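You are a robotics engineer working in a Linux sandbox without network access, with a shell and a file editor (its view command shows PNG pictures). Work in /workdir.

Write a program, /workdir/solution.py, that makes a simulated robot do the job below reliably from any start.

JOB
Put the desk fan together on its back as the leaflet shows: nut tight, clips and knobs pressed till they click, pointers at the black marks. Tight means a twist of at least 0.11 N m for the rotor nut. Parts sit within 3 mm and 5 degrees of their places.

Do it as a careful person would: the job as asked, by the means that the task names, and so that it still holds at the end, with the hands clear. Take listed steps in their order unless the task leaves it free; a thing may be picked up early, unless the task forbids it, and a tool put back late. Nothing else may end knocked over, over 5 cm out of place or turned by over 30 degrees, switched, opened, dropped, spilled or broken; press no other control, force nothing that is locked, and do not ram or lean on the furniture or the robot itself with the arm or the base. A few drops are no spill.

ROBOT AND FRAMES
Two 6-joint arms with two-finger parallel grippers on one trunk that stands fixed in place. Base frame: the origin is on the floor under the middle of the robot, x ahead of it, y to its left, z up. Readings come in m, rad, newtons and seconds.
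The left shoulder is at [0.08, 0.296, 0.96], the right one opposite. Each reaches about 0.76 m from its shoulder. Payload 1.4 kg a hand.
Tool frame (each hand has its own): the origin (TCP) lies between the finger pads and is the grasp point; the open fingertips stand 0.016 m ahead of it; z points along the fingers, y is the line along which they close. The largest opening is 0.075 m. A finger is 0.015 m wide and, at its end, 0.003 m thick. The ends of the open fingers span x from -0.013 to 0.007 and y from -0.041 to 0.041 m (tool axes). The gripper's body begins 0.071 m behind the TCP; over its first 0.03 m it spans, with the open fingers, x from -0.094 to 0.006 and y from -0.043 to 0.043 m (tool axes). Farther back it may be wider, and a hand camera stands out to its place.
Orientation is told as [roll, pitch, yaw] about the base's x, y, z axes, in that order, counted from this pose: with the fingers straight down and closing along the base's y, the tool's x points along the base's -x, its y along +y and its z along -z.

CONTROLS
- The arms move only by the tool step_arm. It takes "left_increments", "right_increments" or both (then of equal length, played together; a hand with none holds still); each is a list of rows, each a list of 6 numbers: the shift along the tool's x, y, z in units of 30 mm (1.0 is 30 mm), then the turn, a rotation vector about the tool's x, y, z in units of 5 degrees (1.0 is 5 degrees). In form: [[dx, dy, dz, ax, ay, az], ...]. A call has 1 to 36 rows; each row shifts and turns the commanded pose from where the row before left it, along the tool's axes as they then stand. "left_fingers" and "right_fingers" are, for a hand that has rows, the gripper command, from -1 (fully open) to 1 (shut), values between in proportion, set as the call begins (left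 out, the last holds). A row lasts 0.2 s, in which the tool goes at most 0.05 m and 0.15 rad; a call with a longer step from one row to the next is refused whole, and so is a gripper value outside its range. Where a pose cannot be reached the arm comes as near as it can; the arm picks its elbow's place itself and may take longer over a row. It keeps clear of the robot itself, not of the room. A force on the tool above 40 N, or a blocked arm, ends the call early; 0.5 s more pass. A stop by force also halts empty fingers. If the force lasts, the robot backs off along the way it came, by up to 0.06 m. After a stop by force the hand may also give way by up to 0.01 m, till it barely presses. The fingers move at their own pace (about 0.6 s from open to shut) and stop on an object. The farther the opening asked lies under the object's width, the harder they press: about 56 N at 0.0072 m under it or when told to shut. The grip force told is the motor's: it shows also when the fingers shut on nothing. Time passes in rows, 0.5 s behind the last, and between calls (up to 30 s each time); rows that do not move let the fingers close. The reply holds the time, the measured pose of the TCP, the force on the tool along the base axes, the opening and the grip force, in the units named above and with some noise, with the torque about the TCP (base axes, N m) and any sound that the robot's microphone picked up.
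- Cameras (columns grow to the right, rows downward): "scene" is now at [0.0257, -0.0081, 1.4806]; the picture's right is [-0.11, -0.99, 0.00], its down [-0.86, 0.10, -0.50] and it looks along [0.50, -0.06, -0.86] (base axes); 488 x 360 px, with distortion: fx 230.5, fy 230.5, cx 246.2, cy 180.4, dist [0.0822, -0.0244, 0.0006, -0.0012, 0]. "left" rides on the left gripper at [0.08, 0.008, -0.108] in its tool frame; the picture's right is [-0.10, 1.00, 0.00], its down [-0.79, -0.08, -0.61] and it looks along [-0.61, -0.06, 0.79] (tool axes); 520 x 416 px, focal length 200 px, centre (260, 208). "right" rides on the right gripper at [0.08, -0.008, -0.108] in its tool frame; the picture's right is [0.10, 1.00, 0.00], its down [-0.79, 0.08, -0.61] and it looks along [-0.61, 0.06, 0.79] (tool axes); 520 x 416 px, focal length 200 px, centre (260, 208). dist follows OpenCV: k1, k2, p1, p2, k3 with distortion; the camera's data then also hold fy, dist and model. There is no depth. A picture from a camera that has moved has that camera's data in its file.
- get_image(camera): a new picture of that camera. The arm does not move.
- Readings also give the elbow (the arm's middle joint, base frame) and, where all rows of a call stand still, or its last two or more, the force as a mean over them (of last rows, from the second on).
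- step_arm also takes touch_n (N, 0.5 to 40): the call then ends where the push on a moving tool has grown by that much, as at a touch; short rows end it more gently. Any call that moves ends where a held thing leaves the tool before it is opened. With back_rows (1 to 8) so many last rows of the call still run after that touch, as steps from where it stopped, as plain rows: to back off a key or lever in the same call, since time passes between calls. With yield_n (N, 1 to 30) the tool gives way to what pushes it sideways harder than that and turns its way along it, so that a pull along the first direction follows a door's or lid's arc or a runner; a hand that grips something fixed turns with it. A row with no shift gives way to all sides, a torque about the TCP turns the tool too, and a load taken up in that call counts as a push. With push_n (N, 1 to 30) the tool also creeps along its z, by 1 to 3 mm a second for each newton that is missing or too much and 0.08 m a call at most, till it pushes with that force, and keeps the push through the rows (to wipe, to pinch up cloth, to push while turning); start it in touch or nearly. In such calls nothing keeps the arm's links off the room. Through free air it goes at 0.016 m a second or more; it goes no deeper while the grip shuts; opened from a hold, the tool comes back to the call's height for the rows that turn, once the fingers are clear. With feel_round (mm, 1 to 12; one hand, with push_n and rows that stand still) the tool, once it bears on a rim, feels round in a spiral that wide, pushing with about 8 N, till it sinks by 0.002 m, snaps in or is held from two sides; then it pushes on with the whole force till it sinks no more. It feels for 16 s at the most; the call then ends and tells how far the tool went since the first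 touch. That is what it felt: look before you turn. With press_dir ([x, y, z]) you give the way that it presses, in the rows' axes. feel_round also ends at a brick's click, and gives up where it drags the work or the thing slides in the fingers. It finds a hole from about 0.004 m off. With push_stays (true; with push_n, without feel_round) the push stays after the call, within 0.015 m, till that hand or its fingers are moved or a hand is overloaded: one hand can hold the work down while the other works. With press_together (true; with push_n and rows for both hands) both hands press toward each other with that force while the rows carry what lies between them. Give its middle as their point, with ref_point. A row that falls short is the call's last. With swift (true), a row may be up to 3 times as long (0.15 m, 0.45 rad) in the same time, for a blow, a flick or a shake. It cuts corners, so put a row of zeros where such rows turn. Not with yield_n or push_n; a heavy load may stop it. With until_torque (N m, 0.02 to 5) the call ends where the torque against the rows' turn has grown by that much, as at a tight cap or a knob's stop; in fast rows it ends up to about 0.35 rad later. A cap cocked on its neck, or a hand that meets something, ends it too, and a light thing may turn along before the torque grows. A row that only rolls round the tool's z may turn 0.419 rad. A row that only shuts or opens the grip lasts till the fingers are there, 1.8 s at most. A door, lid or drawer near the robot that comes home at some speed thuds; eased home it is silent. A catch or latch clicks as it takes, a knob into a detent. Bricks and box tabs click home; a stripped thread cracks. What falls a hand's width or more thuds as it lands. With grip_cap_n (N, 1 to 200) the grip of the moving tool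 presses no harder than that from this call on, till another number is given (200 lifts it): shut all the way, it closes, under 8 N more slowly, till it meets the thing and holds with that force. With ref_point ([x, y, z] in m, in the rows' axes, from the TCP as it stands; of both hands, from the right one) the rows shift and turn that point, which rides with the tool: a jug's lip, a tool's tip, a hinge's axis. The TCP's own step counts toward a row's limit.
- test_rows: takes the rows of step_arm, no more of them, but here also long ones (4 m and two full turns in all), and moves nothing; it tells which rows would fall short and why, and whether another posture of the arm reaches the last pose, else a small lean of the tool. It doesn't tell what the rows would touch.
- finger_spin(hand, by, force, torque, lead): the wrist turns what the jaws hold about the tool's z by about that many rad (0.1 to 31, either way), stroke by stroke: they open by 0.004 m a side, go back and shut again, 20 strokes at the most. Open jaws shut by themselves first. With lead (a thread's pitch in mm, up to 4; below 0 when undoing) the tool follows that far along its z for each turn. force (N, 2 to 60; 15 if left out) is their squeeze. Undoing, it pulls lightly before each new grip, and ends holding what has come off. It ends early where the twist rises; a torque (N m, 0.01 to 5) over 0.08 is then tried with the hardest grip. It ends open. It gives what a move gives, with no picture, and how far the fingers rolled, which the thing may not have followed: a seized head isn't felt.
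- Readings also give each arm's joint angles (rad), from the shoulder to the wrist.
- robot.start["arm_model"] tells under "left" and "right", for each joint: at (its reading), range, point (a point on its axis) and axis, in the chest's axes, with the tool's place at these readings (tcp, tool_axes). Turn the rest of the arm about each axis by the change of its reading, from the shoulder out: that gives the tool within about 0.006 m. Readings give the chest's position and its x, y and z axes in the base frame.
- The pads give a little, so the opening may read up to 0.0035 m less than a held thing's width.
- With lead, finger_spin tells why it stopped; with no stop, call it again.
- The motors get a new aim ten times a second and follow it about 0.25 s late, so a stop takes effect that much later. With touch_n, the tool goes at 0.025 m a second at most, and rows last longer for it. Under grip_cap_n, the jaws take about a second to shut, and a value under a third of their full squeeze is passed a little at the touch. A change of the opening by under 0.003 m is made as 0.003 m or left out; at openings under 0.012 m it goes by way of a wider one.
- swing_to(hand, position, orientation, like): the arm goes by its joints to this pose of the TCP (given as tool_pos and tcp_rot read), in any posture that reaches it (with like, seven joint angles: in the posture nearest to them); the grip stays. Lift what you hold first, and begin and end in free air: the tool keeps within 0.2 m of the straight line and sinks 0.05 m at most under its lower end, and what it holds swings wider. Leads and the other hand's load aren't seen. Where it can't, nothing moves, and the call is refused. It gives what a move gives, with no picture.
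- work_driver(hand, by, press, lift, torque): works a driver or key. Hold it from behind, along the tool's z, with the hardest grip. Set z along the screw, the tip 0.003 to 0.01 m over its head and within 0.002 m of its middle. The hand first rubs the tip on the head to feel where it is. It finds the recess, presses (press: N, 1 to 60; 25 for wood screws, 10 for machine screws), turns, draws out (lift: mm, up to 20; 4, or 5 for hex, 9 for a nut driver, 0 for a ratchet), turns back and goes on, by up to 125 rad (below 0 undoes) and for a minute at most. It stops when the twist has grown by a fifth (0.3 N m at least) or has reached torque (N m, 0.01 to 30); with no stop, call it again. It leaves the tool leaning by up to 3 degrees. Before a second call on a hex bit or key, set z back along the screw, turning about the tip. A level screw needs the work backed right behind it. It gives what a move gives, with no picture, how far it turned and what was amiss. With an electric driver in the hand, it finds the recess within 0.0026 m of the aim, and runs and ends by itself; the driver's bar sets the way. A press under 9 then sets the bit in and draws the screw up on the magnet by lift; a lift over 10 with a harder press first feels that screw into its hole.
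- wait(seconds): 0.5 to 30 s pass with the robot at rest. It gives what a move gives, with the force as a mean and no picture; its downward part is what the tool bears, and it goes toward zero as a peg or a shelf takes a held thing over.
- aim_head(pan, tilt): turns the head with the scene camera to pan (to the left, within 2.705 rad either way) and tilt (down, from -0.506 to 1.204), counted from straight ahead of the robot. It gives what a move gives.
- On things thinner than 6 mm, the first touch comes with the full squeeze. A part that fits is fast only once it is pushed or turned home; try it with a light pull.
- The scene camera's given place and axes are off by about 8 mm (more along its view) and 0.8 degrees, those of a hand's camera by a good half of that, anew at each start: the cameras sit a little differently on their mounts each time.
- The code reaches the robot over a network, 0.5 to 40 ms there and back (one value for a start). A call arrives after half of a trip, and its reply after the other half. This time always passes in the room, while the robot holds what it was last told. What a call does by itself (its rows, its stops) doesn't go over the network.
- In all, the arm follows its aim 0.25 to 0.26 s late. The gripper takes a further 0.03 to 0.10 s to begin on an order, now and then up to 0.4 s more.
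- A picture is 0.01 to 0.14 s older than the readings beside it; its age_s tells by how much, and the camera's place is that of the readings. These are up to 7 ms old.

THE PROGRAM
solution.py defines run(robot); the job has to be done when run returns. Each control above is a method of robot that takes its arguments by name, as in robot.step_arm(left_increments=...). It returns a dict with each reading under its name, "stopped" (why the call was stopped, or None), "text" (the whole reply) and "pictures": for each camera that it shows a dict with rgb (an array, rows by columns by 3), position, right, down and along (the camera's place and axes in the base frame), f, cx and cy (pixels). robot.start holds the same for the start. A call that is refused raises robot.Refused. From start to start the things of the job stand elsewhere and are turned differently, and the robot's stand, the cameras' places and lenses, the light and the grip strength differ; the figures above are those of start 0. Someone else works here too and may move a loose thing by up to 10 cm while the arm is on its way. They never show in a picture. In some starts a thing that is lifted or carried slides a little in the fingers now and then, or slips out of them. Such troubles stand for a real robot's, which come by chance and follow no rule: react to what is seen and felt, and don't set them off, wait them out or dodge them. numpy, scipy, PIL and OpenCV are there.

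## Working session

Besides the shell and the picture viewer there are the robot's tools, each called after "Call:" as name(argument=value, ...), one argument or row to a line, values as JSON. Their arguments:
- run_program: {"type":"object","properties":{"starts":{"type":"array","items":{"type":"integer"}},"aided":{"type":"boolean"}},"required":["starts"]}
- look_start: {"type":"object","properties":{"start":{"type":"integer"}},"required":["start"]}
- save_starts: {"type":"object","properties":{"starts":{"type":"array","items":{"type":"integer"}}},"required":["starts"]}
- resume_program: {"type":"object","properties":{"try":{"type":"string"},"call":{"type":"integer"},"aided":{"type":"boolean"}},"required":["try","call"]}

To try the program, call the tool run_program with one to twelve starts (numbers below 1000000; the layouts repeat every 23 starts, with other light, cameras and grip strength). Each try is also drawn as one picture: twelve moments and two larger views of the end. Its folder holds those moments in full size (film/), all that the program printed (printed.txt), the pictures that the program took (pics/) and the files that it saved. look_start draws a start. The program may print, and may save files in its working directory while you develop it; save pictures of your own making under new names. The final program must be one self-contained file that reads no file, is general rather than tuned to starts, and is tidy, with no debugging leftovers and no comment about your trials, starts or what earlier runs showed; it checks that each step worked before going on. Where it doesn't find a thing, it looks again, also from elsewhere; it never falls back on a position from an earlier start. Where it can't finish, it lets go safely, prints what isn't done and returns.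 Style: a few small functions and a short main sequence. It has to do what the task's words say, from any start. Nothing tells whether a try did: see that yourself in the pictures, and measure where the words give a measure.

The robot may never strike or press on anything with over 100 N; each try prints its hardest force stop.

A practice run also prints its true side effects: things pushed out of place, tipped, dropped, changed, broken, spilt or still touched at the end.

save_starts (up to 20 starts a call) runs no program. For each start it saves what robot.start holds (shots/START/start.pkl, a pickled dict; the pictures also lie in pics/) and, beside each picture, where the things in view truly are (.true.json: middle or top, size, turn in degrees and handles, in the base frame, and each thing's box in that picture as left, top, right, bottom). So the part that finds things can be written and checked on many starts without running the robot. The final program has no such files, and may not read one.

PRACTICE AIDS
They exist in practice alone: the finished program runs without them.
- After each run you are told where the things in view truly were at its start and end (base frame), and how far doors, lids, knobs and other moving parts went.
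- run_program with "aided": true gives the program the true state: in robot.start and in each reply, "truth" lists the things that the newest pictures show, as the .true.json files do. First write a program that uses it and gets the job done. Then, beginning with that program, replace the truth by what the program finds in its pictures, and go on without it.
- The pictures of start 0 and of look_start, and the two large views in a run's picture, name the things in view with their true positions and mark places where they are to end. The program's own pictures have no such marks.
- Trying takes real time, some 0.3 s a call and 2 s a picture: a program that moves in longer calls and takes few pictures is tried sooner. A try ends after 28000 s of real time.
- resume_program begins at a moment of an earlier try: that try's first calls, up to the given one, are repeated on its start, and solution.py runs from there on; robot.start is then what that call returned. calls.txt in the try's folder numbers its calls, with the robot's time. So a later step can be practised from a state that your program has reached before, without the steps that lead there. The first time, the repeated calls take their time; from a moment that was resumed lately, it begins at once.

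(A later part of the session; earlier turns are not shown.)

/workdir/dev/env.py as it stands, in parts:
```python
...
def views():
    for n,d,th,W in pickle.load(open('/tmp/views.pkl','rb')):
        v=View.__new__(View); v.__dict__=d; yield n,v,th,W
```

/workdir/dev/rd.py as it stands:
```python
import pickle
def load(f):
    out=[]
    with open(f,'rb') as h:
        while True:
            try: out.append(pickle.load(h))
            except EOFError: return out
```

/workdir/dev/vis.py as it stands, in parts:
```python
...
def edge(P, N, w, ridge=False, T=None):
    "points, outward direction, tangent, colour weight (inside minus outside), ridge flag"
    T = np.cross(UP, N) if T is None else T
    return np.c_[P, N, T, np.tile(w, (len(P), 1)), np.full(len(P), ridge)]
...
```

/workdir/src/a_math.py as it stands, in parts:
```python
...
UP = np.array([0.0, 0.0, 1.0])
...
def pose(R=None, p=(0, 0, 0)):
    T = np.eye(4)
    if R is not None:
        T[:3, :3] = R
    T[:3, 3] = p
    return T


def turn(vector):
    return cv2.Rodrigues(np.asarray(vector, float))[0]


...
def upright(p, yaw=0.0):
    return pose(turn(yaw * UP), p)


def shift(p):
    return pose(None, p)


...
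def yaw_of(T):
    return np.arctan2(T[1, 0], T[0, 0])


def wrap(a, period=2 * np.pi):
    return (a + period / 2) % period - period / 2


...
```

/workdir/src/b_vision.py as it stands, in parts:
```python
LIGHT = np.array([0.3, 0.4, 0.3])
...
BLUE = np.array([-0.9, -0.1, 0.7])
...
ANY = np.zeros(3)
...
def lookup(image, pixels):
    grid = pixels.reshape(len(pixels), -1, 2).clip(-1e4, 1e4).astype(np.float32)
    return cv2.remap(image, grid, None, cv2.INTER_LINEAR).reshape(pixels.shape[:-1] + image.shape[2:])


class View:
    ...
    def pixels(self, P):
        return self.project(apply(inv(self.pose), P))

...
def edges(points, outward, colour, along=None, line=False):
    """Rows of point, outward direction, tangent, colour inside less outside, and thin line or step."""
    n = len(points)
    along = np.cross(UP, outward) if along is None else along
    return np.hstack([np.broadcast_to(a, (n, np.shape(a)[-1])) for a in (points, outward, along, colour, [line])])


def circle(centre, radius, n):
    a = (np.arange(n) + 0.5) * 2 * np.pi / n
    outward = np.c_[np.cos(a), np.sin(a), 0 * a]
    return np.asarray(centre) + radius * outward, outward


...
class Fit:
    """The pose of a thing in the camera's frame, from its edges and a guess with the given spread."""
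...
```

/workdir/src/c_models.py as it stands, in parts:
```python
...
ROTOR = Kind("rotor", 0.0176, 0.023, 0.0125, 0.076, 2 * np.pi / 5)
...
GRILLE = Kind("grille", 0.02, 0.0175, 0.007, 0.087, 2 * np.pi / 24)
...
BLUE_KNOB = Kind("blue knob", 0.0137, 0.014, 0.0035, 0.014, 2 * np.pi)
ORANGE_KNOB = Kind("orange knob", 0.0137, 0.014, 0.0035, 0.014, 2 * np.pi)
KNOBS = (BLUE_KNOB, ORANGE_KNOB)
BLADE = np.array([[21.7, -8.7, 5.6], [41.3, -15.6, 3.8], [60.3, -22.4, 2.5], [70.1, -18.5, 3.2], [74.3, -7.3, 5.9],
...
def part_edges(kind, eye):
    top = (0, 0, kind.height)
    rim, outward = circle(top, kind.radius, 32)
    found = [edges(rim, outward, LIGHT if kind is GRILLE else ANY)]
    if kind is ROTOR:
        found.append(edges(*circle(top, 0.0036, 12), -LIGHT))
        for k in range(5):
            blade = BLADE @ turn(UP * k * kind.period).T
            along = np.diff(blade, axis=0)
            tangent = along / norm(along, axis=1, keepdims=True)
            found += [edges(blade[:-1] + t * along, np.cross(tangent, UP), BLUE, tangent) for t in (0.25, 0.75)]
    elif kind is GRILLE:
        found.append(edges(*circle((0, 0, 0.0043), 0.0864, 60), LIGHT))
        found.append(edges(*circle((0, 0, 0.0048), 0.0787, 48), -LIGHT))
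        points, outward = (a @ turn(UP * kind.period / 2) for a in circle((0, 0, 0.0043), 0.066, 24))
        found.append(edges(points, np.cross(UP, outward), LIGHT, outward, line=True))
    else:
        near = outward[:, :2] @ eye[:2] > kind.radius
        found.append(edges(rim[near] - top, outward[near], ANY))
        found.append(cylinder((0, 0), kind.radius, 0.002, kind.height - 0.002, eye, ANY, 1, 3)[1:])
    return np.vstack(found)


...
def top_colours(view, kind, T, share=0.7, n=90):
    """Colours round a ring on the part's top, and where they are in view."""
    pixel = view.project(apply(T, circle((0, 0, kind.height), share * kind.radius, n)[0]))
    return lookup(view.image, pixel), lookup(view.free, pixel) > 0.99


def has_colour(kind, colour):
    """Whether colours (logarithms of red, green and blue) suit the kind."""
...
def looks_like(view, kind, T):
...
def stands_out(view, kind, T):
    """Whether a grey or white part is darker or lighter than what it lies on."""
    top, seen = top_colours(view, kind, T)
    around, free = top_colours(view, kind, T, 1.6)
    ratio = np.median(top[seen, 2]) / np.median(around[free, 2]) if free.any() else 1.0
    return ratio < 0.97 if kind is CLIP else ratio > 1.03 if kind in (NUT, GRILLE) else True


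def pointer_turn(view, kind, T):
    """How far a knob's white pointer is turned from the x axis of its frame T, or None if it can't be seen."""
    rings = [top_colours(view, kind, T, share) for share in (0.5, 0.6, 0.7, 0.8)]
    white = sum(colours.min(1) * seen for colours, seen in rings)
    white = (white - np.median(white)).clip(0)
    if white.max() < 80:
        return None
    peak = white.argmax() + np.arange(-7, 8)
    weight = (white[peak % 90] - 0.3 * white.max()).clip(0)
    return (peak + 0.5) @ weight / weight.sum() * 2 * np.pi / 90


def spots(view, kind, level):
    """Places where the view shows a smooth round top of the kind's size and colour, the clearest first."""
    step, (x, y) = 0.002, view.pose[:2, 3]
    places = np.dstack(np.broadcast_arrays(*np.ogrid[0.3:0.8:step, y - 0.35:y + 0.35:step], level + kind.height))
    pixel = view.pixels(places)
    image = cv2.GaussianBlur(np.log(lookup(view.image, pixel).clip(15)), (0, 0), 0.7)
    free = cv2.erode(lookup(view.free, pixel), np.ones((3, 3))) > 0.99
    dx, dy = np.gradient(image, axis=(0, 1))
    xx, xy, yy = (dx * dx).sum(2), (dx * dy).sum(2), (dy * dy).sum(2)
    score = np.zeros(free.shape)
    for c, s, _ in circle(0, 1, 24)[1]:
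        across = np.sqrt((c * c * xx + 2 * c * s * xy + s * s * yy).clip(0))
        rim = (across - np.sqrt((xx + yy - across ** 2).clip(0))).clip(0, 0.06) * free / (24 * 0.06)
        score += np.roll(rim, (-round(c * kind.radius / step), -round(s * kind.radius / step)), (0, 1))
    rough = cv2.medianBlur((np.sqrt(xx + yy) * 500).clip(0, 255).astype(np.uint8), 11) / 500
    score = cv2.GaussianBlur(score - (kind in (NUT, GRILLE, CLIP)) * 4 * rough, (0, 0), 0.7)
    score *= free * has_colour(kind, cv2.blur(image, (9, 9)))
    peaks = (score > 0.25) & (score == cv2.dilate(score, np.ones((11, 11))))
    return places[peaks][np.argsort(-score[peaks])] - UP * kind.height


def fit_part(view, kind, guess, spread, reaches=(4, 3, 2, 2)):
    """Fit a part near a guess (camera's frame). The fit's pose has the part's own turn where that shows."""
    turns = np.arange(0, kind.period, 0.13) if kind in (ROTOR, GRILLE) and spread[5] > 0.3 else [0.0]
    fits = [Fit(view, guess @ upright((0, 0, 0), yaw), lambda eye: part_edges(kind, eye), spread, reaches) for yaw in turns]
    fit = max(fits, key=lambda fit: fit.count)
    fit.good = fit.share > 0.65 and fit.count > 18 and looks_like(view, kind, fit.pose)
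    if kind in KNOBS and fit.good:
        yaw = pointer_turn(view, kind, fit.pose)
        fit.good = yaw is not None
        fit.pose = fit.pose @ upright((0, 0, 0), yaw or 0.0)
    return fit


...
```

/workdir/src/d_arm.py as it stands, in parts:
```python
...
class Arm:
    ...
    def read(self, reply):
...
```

View /workdir/v/a.png

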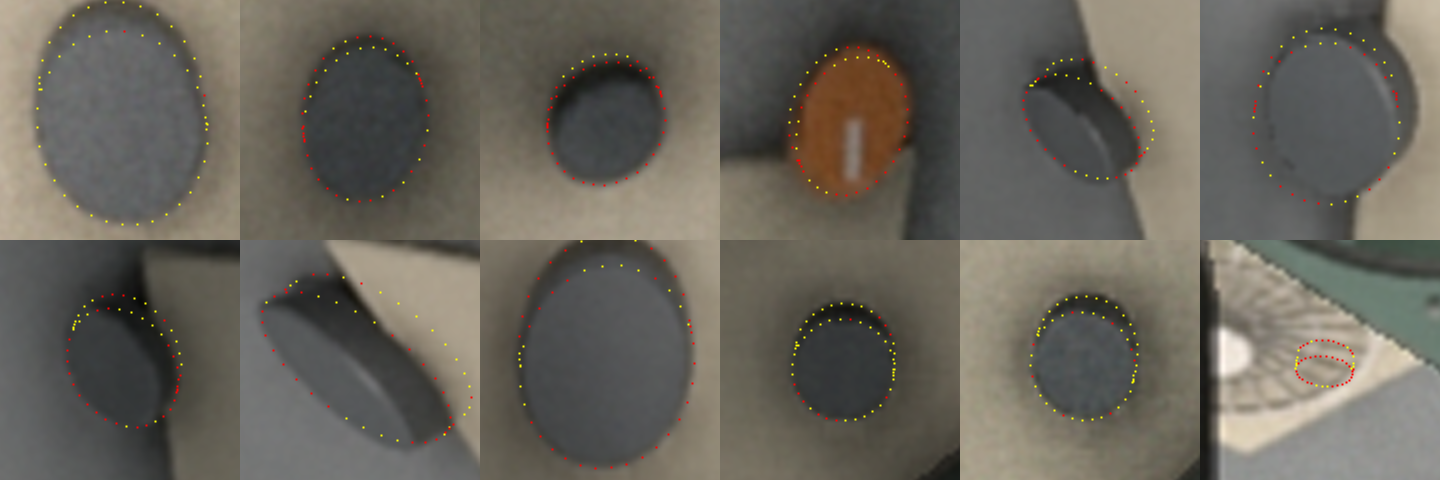

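```bash
cd /workdir && python - <<'E'
s=open('src/c_models.py').read()
s=s.replace("""    found = [edges(rim, outward, LIGHT if kind is GRILLE else ANY)]
""","""    near = outward[:, :2] @ eye[:2] > kind.radius
    found = [edges(rim, outward, np.outer(near, LIGHT))]
""")
s=s.replace("""        near = outward[:, :2] @ eye[:2] > kind.radius
        found.append(edges(rim[near]""","""        found.append(edges(rim[near]""")
a=s.index("def fit_part")
s=s[:a]+'''def fit_part(view, kind, guess, spread, reaches=(4, 3, 2, 2), starts=(np.eye(4),)):
    """Fit a part near a guess (camera's frame), from each of the starts. Spread is that of shift and tilt."""
    spread = np.r_[spread, 0.1 if kind in (ROTOR, GRILLE) else 0.001]
    fits = [Fit(view, guess @ upright((0, 0, 0), yaw_of(start)), lambda eye: part_edges(kind, eye), spread, reaches, guess @ start)
            for start in starts]
    fit = max(fits, key=lambda fit: fit.count)
    fit.good = fit.share > 0.7 and fit.count > 18 and looks_like(view, kind, fit.pose)
    if kind in KNOBS and fit.good:
        yaw = pointer_turn(view, kind, fit.pose)
        fit.good = yaw is not None
        fit.pose = fit.pose @ upright((0, 0, 0), yaw or 0.0)
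    return fit


def fit_lying(view, kind, place, height_spread=0.004):
    """Fit a part that lies about there, turned any way, and perhaps tilted on an edge."""
    guess = inv(view.pose) @ shift(place)
    if kind in (ROTOR, GRILLE):
        starts = [upright((0, 0, 0), yaw) for yaw in np.arange(0, kind.period, 0.13)]
        return fit_part(view, kind, guess, [0.006, 0.006, height_spread, 0.05, 0.05], (7, 5, 3, 2), starts)
    level = fit_part(view, kind, guess, [0.006, 0.006, height_spread, 0.02, 0.02])
    if level.good and level.share > 0.9:
        return level
    top = shift(kind.height * UP)
    starts = [top @ pose(turn(0.38 * axis)) @ inv(top) for axis in circle(0, 1, 8)[1]]
    tilted = fit_part(view, kind, guess, [0.008, 0.008, height_spread, 0.4, 0.4], (3, 2, 2), starts)
    leans = (view.pose @ tilted.pose)[2, 2] < np.cos(0.2)
    return tilted if tilted.good and leans and tilted.share > level.share * level.good + 0.08 else level


def find_parts(view, kind, level):
    """Poses of all parts of a kind that lie in the view at about that level, the surest first."""
    found = []
    for place in spots(view, kind, level)[:6]:
        fit = fit_lying(view, kind, place)
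        if fit.good and stands_out(view, kind, fit.pose):
            found.append((fit.share, view.pose @ fit.pose))
            view.log.append((fit.share, fit.count))
    return [T for _, T in found]
'''
s=s.replace("rings = [top_colours(view, kind, T, share)","rings = [top_colours(view, kind, T @ shift(RAISE * UP), share)")
s=s.replace("KNOBS = (BLUE","RAISE = 0.0\nKNOBS = (BLUE")
open('src/c_models.py','w').write(s)
E
cat > dev/t5.py <<'E'
exec(open('/workdir/dev/env.py').read())
D=[]
for n,v,th,W in views():
    for x in th:
        k={'speed knob':BLUE_KNOB,'timer knob':ORANGE_KNOB}.get(x['name'])
        if k and 'l' in n and not x['tilt']:
            f=fit_lying(v,k,np.r_[x['centre'][:2],.748])
            if f.good: D.append((v,k,f.pose,x['yaw']))
for RAISE in (0,.001,.0015,.002,.0025,.003):
    e=[np.degrees(wrap(yaw_of(v.pose@T)+pointer_turn(v,k,T)-np.radians(y+90))) for v,k,T,y in D]; print(RAISE,len(e),np.mean(e).round(2),np.std(e).round(2))
E
python dev/t5.py;  python dev/t3.py > /tmp/o.txt; grep -c miss /tmp/o.txt; grep -c false /tmp/o.txt; grep miss /tmp/o.txt | head -12; grep false /tmp/o.txt | head -12; tail -7 /tmp/o.txt
```

```text
0 44 -1.08 5.96
0.001 44 -0.58 2.84
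0.0015 44 -0.31 1.43
0.002 44 -0.07 0.87
0.0025 44 0.18 2.07
0.003 44 0.43 3.55
23
1
miss s0l0 fan rotor [0.6501 0.2654 0.76  ] 0 dist 0.44 [54, 136, 69, 40, 69, 48, 0, 198]
miss s0l1 rotor nut [0.535 0.2   0.755] 0 dist 0.34 [1, 173, 235, 155, 367, 102, 195, 186]
miss s0l3 fan rotor [0.6501 0.2654 0.76  ] 0 dist 0.32 [134, 64, 37, 43, 73, 55, 1, 198]
miss s10l0 fan rotor [0.6501 0.2154 0.76  ] 0 dist 0.45 [138, 37, 68, 53, 47, 72, 1, 32]
miss s10l3 fan rotor [0.6501 0.2154 0.76  ] 0 dist 0.33 [138, 71, 48, 37, 68, 52, 2, 201]
miss s13l1 timer knob [0.457 0.183 0.756] 0 dist 0.31 [1, 259, 227, 225]
miss s13l2 fan rotor [0.6501 0.1154 0.76  ] 0 dist 0.41 [140, 67, 56, 45, 73, 36, 3, 200]
miss s14l1 fan rotor [0.6501 0.1654 0.76  ] 0 dist 0.39 [135, 69, 65, 46, 42, 54, 2, 40]
miss s14l1 rotor nut [0.535 0.1   0.755] 0 dist 0.34 [1, 75, 171, 238, 139, 160, 108, 214]
miss s15l0 fan rotor [0.6501 0.2654 0.76  ] 0 dist 0.44 [156, 41, 69, 54, 66, 44, 1, 201]
miss s15l1 rotor nut [0.535 0.2   0.755] 0 dist 0.33 [1, 366, 172, 234, 156, 101, 295, 82]
miss s15l3 fan rotor [0.6501 0.2654 0.76  ] 0 dist 0.32 [152, 65, 47, 71, 39, 55, 2, 196]
false s6r1 rotor nut [0.722 0.17  0.746] [ 0.76 22.  ]
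fan rotor 19 [  0.9    0.43  -0.37   0.55   0.06   0.92 111.53] [ 1.11  0.93  1.04  0.22  0.31  0.06 18.98] min [ 0.77 60.  ]
rotor nut 28 [ 0.65  0.14 -1.71  0.22  0.    0.83 44.21] [0.54 0.57 0.8  0.15 0.   0.05 2.86] min [ 0.72 38.  ]
front grille 28 [  1.1   -0.84  -0.96   0.43   0.04   0.95 140.18] [ 1.02  1.27  0.61  0.21  0.14  0.04 20.7 ] min [ 0.83 99.  ]
grille clip 100 [-0.34  0.33  0.19  0.18 -0.    0.85 44.36] [1.98 1.68 2.13 3.76 0.   0.05 4.43] min [ 0.71 22.  ]
speed knob 28 [ 0.38  1.02 -0.73  0.25 -2.19  0.85 45.07] [0.97 0.88 1.36 0.13 6.8  0.03 2.03] min [ 0.72 38.  ]
timer knob 16 [-0.02  0.45 -0.89  1.86 -0.08  0.84 43.94] [1.01 0.96 1.92 5.81 4.59 0.07 5.03] min [ 0.72 31.  ]
116.73626017570496
```

```bash
cd /workdir && python - <<'E'
s=open('src/c_models.py').read()
s=s.replace("RAISE = 0.0\n","").replace("RAISE * UP","0.002 * UP")
s=s.replace("level.share > 0.9","level.share > 0.8").replace("fit.share > 0.7 and","fit.share > 0.62 and")
a=s.index("def spots"); b=s.index("def fit_part")
s=s[:a]+'''def rim_score(image, free, radius):
    """How much of a circle of that radius (in cells) shows round each cell."""
    dx, dy = np.gradient(image, axis=(0, 1))
    xx, xy, yy = (dx * dx).sum(2), (dx * dy).sum(2), (dy * dy).sum(2)
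    score = np.zeros(free.shape)
    for c, s, _ in circle(0, 1, 24)[1]:
        across = np.sqrt((c * c * xx + 2 * c * s * xy + s * s * yy).clip(0))
        rim = (across - np.sqrt((xx + yy - across ** 2).clip(0))).clip(0, 0.06) * free / (24 * 0.06)
        score += np.roll(rim, (-round(c * radius), -round(s * radius)), (0, 1))
    rough = cv2.medianBlur((np.sqrt(xx + yy) * 500).clip(0, 255).astype(np.uint8), 11) / 500
    return cv2.GaussianBlur(score - 3 * rough, (0, 0), 0.7)


def spots(view, kind, level):
    """Places where the view shows the kind's colour and shape, the clearest first."""
    step, height, y = 0.002, 0.007 if kind is ROTOR else kind.height, view.pose[1, 3]
    places = np.dstack(np.broadcast_arrays(*np.ogrid[0.3:0.8:step, y - 0.35:y + 0.35:step], level + height))
    pixel = view.pixels(places)
    image = cv2.GaussianBlur(np.log(lookup(view.image, pixel).clip(15)), (0, 0), 0.7)
    free = cv2.erode(lookup(view.free, pixel), np.ones((3, 3))) > 0.99
    if kind is ROTOR:
        score = cv2.GaussianBlur(1.0 * free * has_colour(kind, image), (0, 0), 0.035 / step)
    else:
        score = rim_score(image, free, kind.radius / step) * free * has_colour(kind, cv2.blur(image, (9, 9)))
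    peaks = (score > 0.22) & (score == cv2.dilate(score, np.ones((11, 11))))
    return places[peaks][np.argsort(-score[peaks])] - UP * height


'''+s[b:]
s=s.replace("(7, 5, 3, 2), starts)","(8, 6, 4, 3, 2), starts)")
open('src/c_models.py','w').write(s)
E
python dev/t3.py > /tmp/o.txt; grep -c miss /tmp/o.txt; grep -c false /tmp/o.txt; grep miss /tmp/o.txt | head -12; grep false /tmp/o.txt | head -12; tail -7 /tmp/o.txt
```

```text
12
11
miss s0l0 speed knob [0.535 0.325 0.756] 0 dist 0.37 [77, 181, 89, 143, 158, 135, 1, 145]
miss s10l0 speed knob [0.535 0.275 0.756] 0 dist 0.38 [77, 180, 145, 88, 159, 136, 2, 143]
miss s10l2 timer knob [0.452 0.295 0.756] 0 dist 0.34 []
miss s14l0 speed knob [0.535 0.225 0.756] 0 dist 0.38 [79, 87, 158, 177, 145, 138, 145, 1]
miss s15l0 speed knob [0.522 0.339 0.756] 0 dist 0.36 [94, 162, 201, 105, 180, 154, 118, 2]
miss s18l0 speed knob [0.545 0.361 0.756] 0 dist 0.39 [82, 146, 191, 116, 184, 147, 3]
miss s3l0 speed knob [0.543 0.357 0.756] 0 dist 0.38 [81, 145, 112, 191, 179, 145, 164, 2]
miss s0r3 grille clip [ 0.515 -0.271  0.752] 25 dist 0.25 [109, 173, 4, 171, 97, 105, 201, 41]
miss s14r2 grille clip [ 0.472 -0.375  0.751] 20 dist 0.4 [539, 109, 177, 211, 5, 244, 600, 39]
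miss s14r2 timer knob [0.475 0.225 0.756] 0 dist 0.45 [10]
miss s14r3 grille clip [ 0.495 -0.265  0.754] 0 dist 0.23 [66, 1, 161, 237, 34, 209, 94, 204]
miss s6r2 timer knob [0.475 0.225 0.756] 0 dist 0.46 [14]
false s0l0 speed knob [0.699 0.197 0.747] [ 0.66 35.  ]
false s0l1 rotor nut [ 0.701 -0.199  0.748] [ 0.66 35.  ]
false s0l3 speed knob [0.615 0.266 0.746] [ 0.63 34.  ]
false s10l2 speed knob [0.641 0.156 0.751] [ 0.67 28.  ]
false s10l3 speed knob [0.615 0.266 0.746] [ 0.62 33.  ]
false s13l2 speed knob [0.699 0.198 0.747] [ 0.64 34.  ]
false s14l1 speed knob [0.618 0.267 0.747] [ 0.62 33.  ]
false s3l0 speed knob [0.699 0.197 0.748] [ 0.72 38.  ]
false s0r0 rotor nut [ 0.663 -0.218  0.746] [ 0.66 33.  ]
false s14r1 speed knob [0.683 0.201 0.747] [ 0.65 35.  ]
false s14r2 speed knob [0.679 0.253 0.747] [ 0.63 34.  ]
fan rotor 31 [  1.24   0.39  -0.78   0.5   -0.01   0.93 119.1 ] [ 1.06  0.97  0.98  0.23  0.19  0.05 14.68] min [ 0.78 76.  ]
rotor nut 32 [ 0.68  0.12 -1.88  0.21  0.    0.81 43.16] [0.53 0.56 0.89 0.14 0.   0.07 3.91] min [ 0.62 33.  ]
front grille 28 [  1.1   -0.84  -0.95   0.43   0.03   0.95 140.21] [ 1.01  1.27  0.61  0.2   0.14  0.04 20.64] min [ 0.83 99.  ]
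grille clip 99 [-0.36  0.37  0.23  0.18 -0.    0.85 44.33] [1.99 1.62 2.13 3.77 0.   0.05 4.43] min [ 0.71 22.  ]
speed knob 22 [ 0.27  1.08 -0.41  0.27 -0.05  0.84 45.05] [1.03 0.97 1.32 0.13 0.68 0.04 2.18] min [ 0.72 38.  ]
timer knob 19 [ 0.06  0.27 -1.22  1.58  0.56  0.8  40.79] [0.9  0.93 1.78 5.2  3.25 0.1  7.82] min [ 0.64 24.  ]
91.44025731086731
```

```bash
cd /workdir && ls && wc -l src/*.py && cat src/a_math.py src/b_vision.py
```

```text
dev
pics
runs
shots
solution.py
src
start0
v
   69 src/a_math.py
  157 src/b_vision.py
  248 src/c_models.py
  112 src/d_arm.py
   97 src/e_bench.py
  683 total
import copy
from collections import namedtuple

import cv2
import numpy as np
from numpy.lib.stride_tricks import sliding_window_view
from numpy.linalg import inv, norm
from scipy.spatial.transform import Rotation

UP = np.array([0.0, 0.0, 1.0])
DOWN = np.diag([-1.0, 1.0, -1.0])


def pose(R=None, p=(0, 0, 0)):
    T = np.eye(4)
    if R is not None:
        T[:3, :3] = R
    T[:3, 3] = p
    return T


def turn(vector):
    return cv2.Rodrigues(np.asarray(vector, float))[0]


def angle(R):
    return Rotation.from_matrix(R[:3, :3]).as_rotvec()


def upright(p, yaw=0.0):
    return pose(turn(yaw * UP), p)


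def shift(p):
    return pose(None, p)


def nudge(x):
    return pose(turn(x[3:]), x[:3])


def twist(T):
    return np.r_[T[:3, 3], angle(T)]


def apply(T, P):
    return np.asarray(P) @ T[:3, :3].T + T[:3, 3]


def gap_to(A, B):
    """Shift and turn from pose A to pose B, in the base's axes."""
    return np.r_[B[:3, 3] - A[:3, 3], angle(B[:3, :3] @ A[:3, :3].T)]


def moved(T, x):
    return pose(turn(x[3:]) @ T[:3, :3], T[:3, 3] + x[:3])


def yaw_of(T):
    return np.arctan2(T[1, 0], T[0, 0])


def wrap(a, period=2 * np.pi):
    return (a + period / 2) % period - period / 2


def attitude(heading, tilt):
    """Fingers leaning forward by tilt along the heading, closing level."""
    return turn(heading * UP) @ turn([0, -tilt, 0]) @ DOWN


LIGHT = np.array([0.3, 0.4, 0.3])
MINT = np.array([-0.7, 1.0, -0.3])
BLUE = np.array([-0.9, -0.1, 0.7])
ORANGE = np.array([0.8, -0.3, -0.8])
ANY = np.zeros(3)


def chroma(image):
    """Red against green, blue against green and brightness, all as logarithms."""
    a = np.log(cv2.GaussianBlur(image, (0, 0), 1.0).clip(1))
    return a[..., 0] - a[..., 1], a[..., 2] - a[..., 1], a[..., 1]


def white_balance(image):
    """Gains that bring the grey table, the beige board and the mint case to their colours."""
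    u, v, y = chroma(image)
    lit = y > np.log(55)
    count = np.histogram2d(u[lit], v[lit], 140, [[-0.7, 0.7]] * 2)[0].astype(np.float32)
    count = np.log(cv2.GaussianBlur(count, (0, 0), 2.0) + 0.5)
    near = cv2.dilate(count, np.ones((7, 7)))
    score = count + np.roll(near, (-8, 16), (0, 1)) + np.roll(near, (21, 11), (0, 1))
    i, j = np.unravel_index(score.argmax(), score.shape)
    return np.exp([0.695 - i / 100, 0, 0.695 - j / 100]).astype(np.float32)


def lookup(image, pixels):
    grid = pixels.reshape(len(pixels), -1, 2).clip(-1e4, 1e4).astype(np.float32)
    return cv2.remap(image, grid, None, cv2.INTER_LINEAR).reshape(pixels.shape[:-1] + image.shape[2:])


class View:
    """A picture with its lens, the camera's pose and a mask of what isn't hidden."""

    def __init__(self, picture, gains=1.0):
        self.image = picture["rgb"].astype(np.float32) * gains
        self.focal = np.array([picture["f"], picture.get("fy", picture["f"])])
        self.centre = np.array([picture["cx"], picture["cy"]]) - 0.5
        self.dist = picture.get("dist", np.zeros(5))
        axes = np.array([picture["right"], picture["down"], picture["along"]]).T
        self.pose = pose(turn(angle(axes)), picture["position"])
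        self.free = np.ones(self.image.shape[:2], np.float32)

    def project(self, X):
        x = X[..., :2] / np.maximum(X[..., 2:], 1e-3)
        r = (x * x).sum(-1, keepdims=True).clip(0, 2.5)
        return x * (1 + self.dist[0] * r + self.dist[1] * r * r) * self.focal + self.centre

    def pixels(self, P):
        return self.project(apply(inv(self.pose), P))

    def hide(self, X):
        cv2.fillPoly(self.free, [self.project(X).clip(-2000, 2000).round().astype(np.int32)], 0.0)

    def without(self, P):
        """A copy in which the body that these points (base frame) span is hidden too."""
        other = copy.copy(self)
        X = apply(inv(self.pose), P)
        X[:, 2] = X[:, 2].clip(0.01)
        outline = cv2.convexHull(self.project(X).clip(-9000, 9000).astype(np.int32))
        other.free = cv2.fillPoly(self.free.copy(), [outline], 0.0)
        return other


def edges(points, outward, colour, along=None, line=False):
    """Rows of point, outward direction, tangent, colour inside less outside, and thin line or step."""
    n = len(points)
    along = np.cross(UP, outward) if along is None else along
    return np.hstack([np.broadcast_to(a, (n, np.shape(a)[-1])) for a in (points, outward, along, colour, [line])])


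def circle(centre, radius, n):
    a = (np.arange(n) + 0.5) * 2 * np.pi / n
    outward = np.c_[np.cos(a), np.sin(a), 0 * a]
    return np.asarray(centre) + radius * outward, outward


def silhouette(points, outward, profile, eye, colour):
    """The outline of an upright prism whose side is given as (inset, height) pairs."""
    options = np.stack([points - outward * inset + UP * z for inset, z in profile], 1)
    sight = options - eye
    outermost = np.arctan2(np.einsum("ijk,ik->ij", sight, outward), -sight[..., 2]).argmax(1)
    return edges(options[np.arange(len(points)), outermost], outward, colour)


def cylinder(centre, radius, bottom, top, eye, colour, n=32, m=4):
    """The outline of an upright cylinder."""
    points, outward = circle((*centre, 0), radius, n)
    found = [silhouette(points, outward, [(0, bottom), (0, top)], eye, colour)]
    sight = eye[:2] - centre
    for side in (1, -1):
        a = np.arctan2(sight[1], sight[0]) + side * np.arccos(min(radius / norm(sight), 0.99))
        out = np.array([np.cos(a), np.sin(a), 0])
        heights = bottom + (top - bottom) * (np.arange(m) + 0.5) / m
        found.append(edges(np.r_[centre, 0] + radius * out + np.outer(heights, UP), out, colour, UP))
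    return np.vstack(found)


def normals(view, X, outward, along):
    pixel = view.project(X)
    t = view.project(X + 1e-4 * along) - pixel
    t /= norm(t, axis=1, keepdims=True) + 1e-12
    n = np.c_[t[:, 1], -t[:, 0]]
    out = view.project(X + 1e-4 * outward) - pixel
    return pixel, t, n * np.where((n * out).sum(1) < 0, -1, 1)[:, None]


def trace(view, T, E, reach):
    """Seek each edge of E across its expected place: pixel, normal, contrast and whether it is in view."""
    X = apply(T, E[:, :3])
    pixel, t, n = normals(view, X, E[:, 3:6] @ T[:3, :3].T, E[:, 6:9] @ T[:3, :3].T)
    steps = np.arange(-reach - 3, reach + 3.01, 0.5)
    across = pixel[:, None] + steps[:, None] * n[:, None]
    colours = sum(lookup(view.image, across + k * t[:, None]) for k in (-1, 0, 1)) / 3
    windows = sliding_window_view(colours, 13, axis=1)
    x = np.arange(-6, 7) / 2
    step = -x * np.exp(-x * x / 1.6)
    line = np.exp(-x * x / 2.4) * (1 - x * x / 1.2)
    line -= line.mean()
    change = np.einsum("ijkl,il->ijk", windows, np.where(E[:, 12:] > 0, line / line.clip(0).sum(), step / step.clip(0).sum()))
    response = np.where(E[:, 9:12].any(1)[:, None], np.einsum("ijk,ik->ij", change, E[:, 9:12]), 0.6 * norm(change, axis=2))
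    clear = sliding_window_view(lookup(view.free, across)[:, 3:-3], 7, axis=1).min(2) > 0.99
    steps = steps[6:-6]
    k = (response * clear * np.exp(-0.5 * (steps / reach) ** 2)).argmax(1).clip(1, len(steps) - 2)
    i = np.arange(len(E))
    a, b, c = response[i, k - 1], response[i, k], response[i, k + 1]
    offset = steps[k] + 0.5 * ((a - c) / np.minimum(2 * (a - 2 * b + c), -1e-6)).clip(-1, 1)
    seen = (X[:, 2] > 0.02) & clear[:, len(steps) // 2]
    peak = seen & clear[i, k] & (b > 4) & (np.maximum(a, c) < 1.1 * b)
    return pixel + offset[:, None] * n, n, b * peak, seen


class Fit:
    """The pose of a thing in the camera's frame, from its edges and a guess with the given spread."""

    def __init__(self, view, guess, model, spread, reaches=(10, 6, 3, 2), start=None):
        T = guess if start is None else start
        prior = inv(spread) if np.ndim(spread) == 2 else np.diag(np.asarray(spread, float) ** -2)
        for reach in reaches:
            E = model(inv(T)[:3, 3])
            pixel, n, contrast, seen = trace(view, T, E, reach)
            for k in range(5):
                X = apply(T, E[:, :3])
                miss = ((view.project(X) - pixel) * n).sum(1)
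                depth = X[:, 2:].clip(0.02)
                g = np.c_[n * view.focal, -(n * view.focal * X[:, :2]).sum(1, keepdims=True) / depth] / depth @ T[:3, :3]
                J = np.c_[g, np.cross(E[:, :3], g)]
                scale = max(0.5, reach / 2 * 0.65 ** k)
                weight = (np.minimum(contrast / 12, 1) / (1 + (miss / scale) ** 2) / max(scale, 0.7)) ** 2
                self.information = J.T @ (J * weight[:, None])
                pull = J.T @ (weight * miss) + prior @ twist(inv(guess) @ T)
                T = T @ nudge(-np.linalg.solve(self.information + prior, pull))
        self.pose, self.edges = T, E
        self.hit = (contrast > 0) & (np.abs(miss) < 0.8)
        self.count = self.hit.sum()
        self.share = self.count / max(seen.sum(), 1)
```

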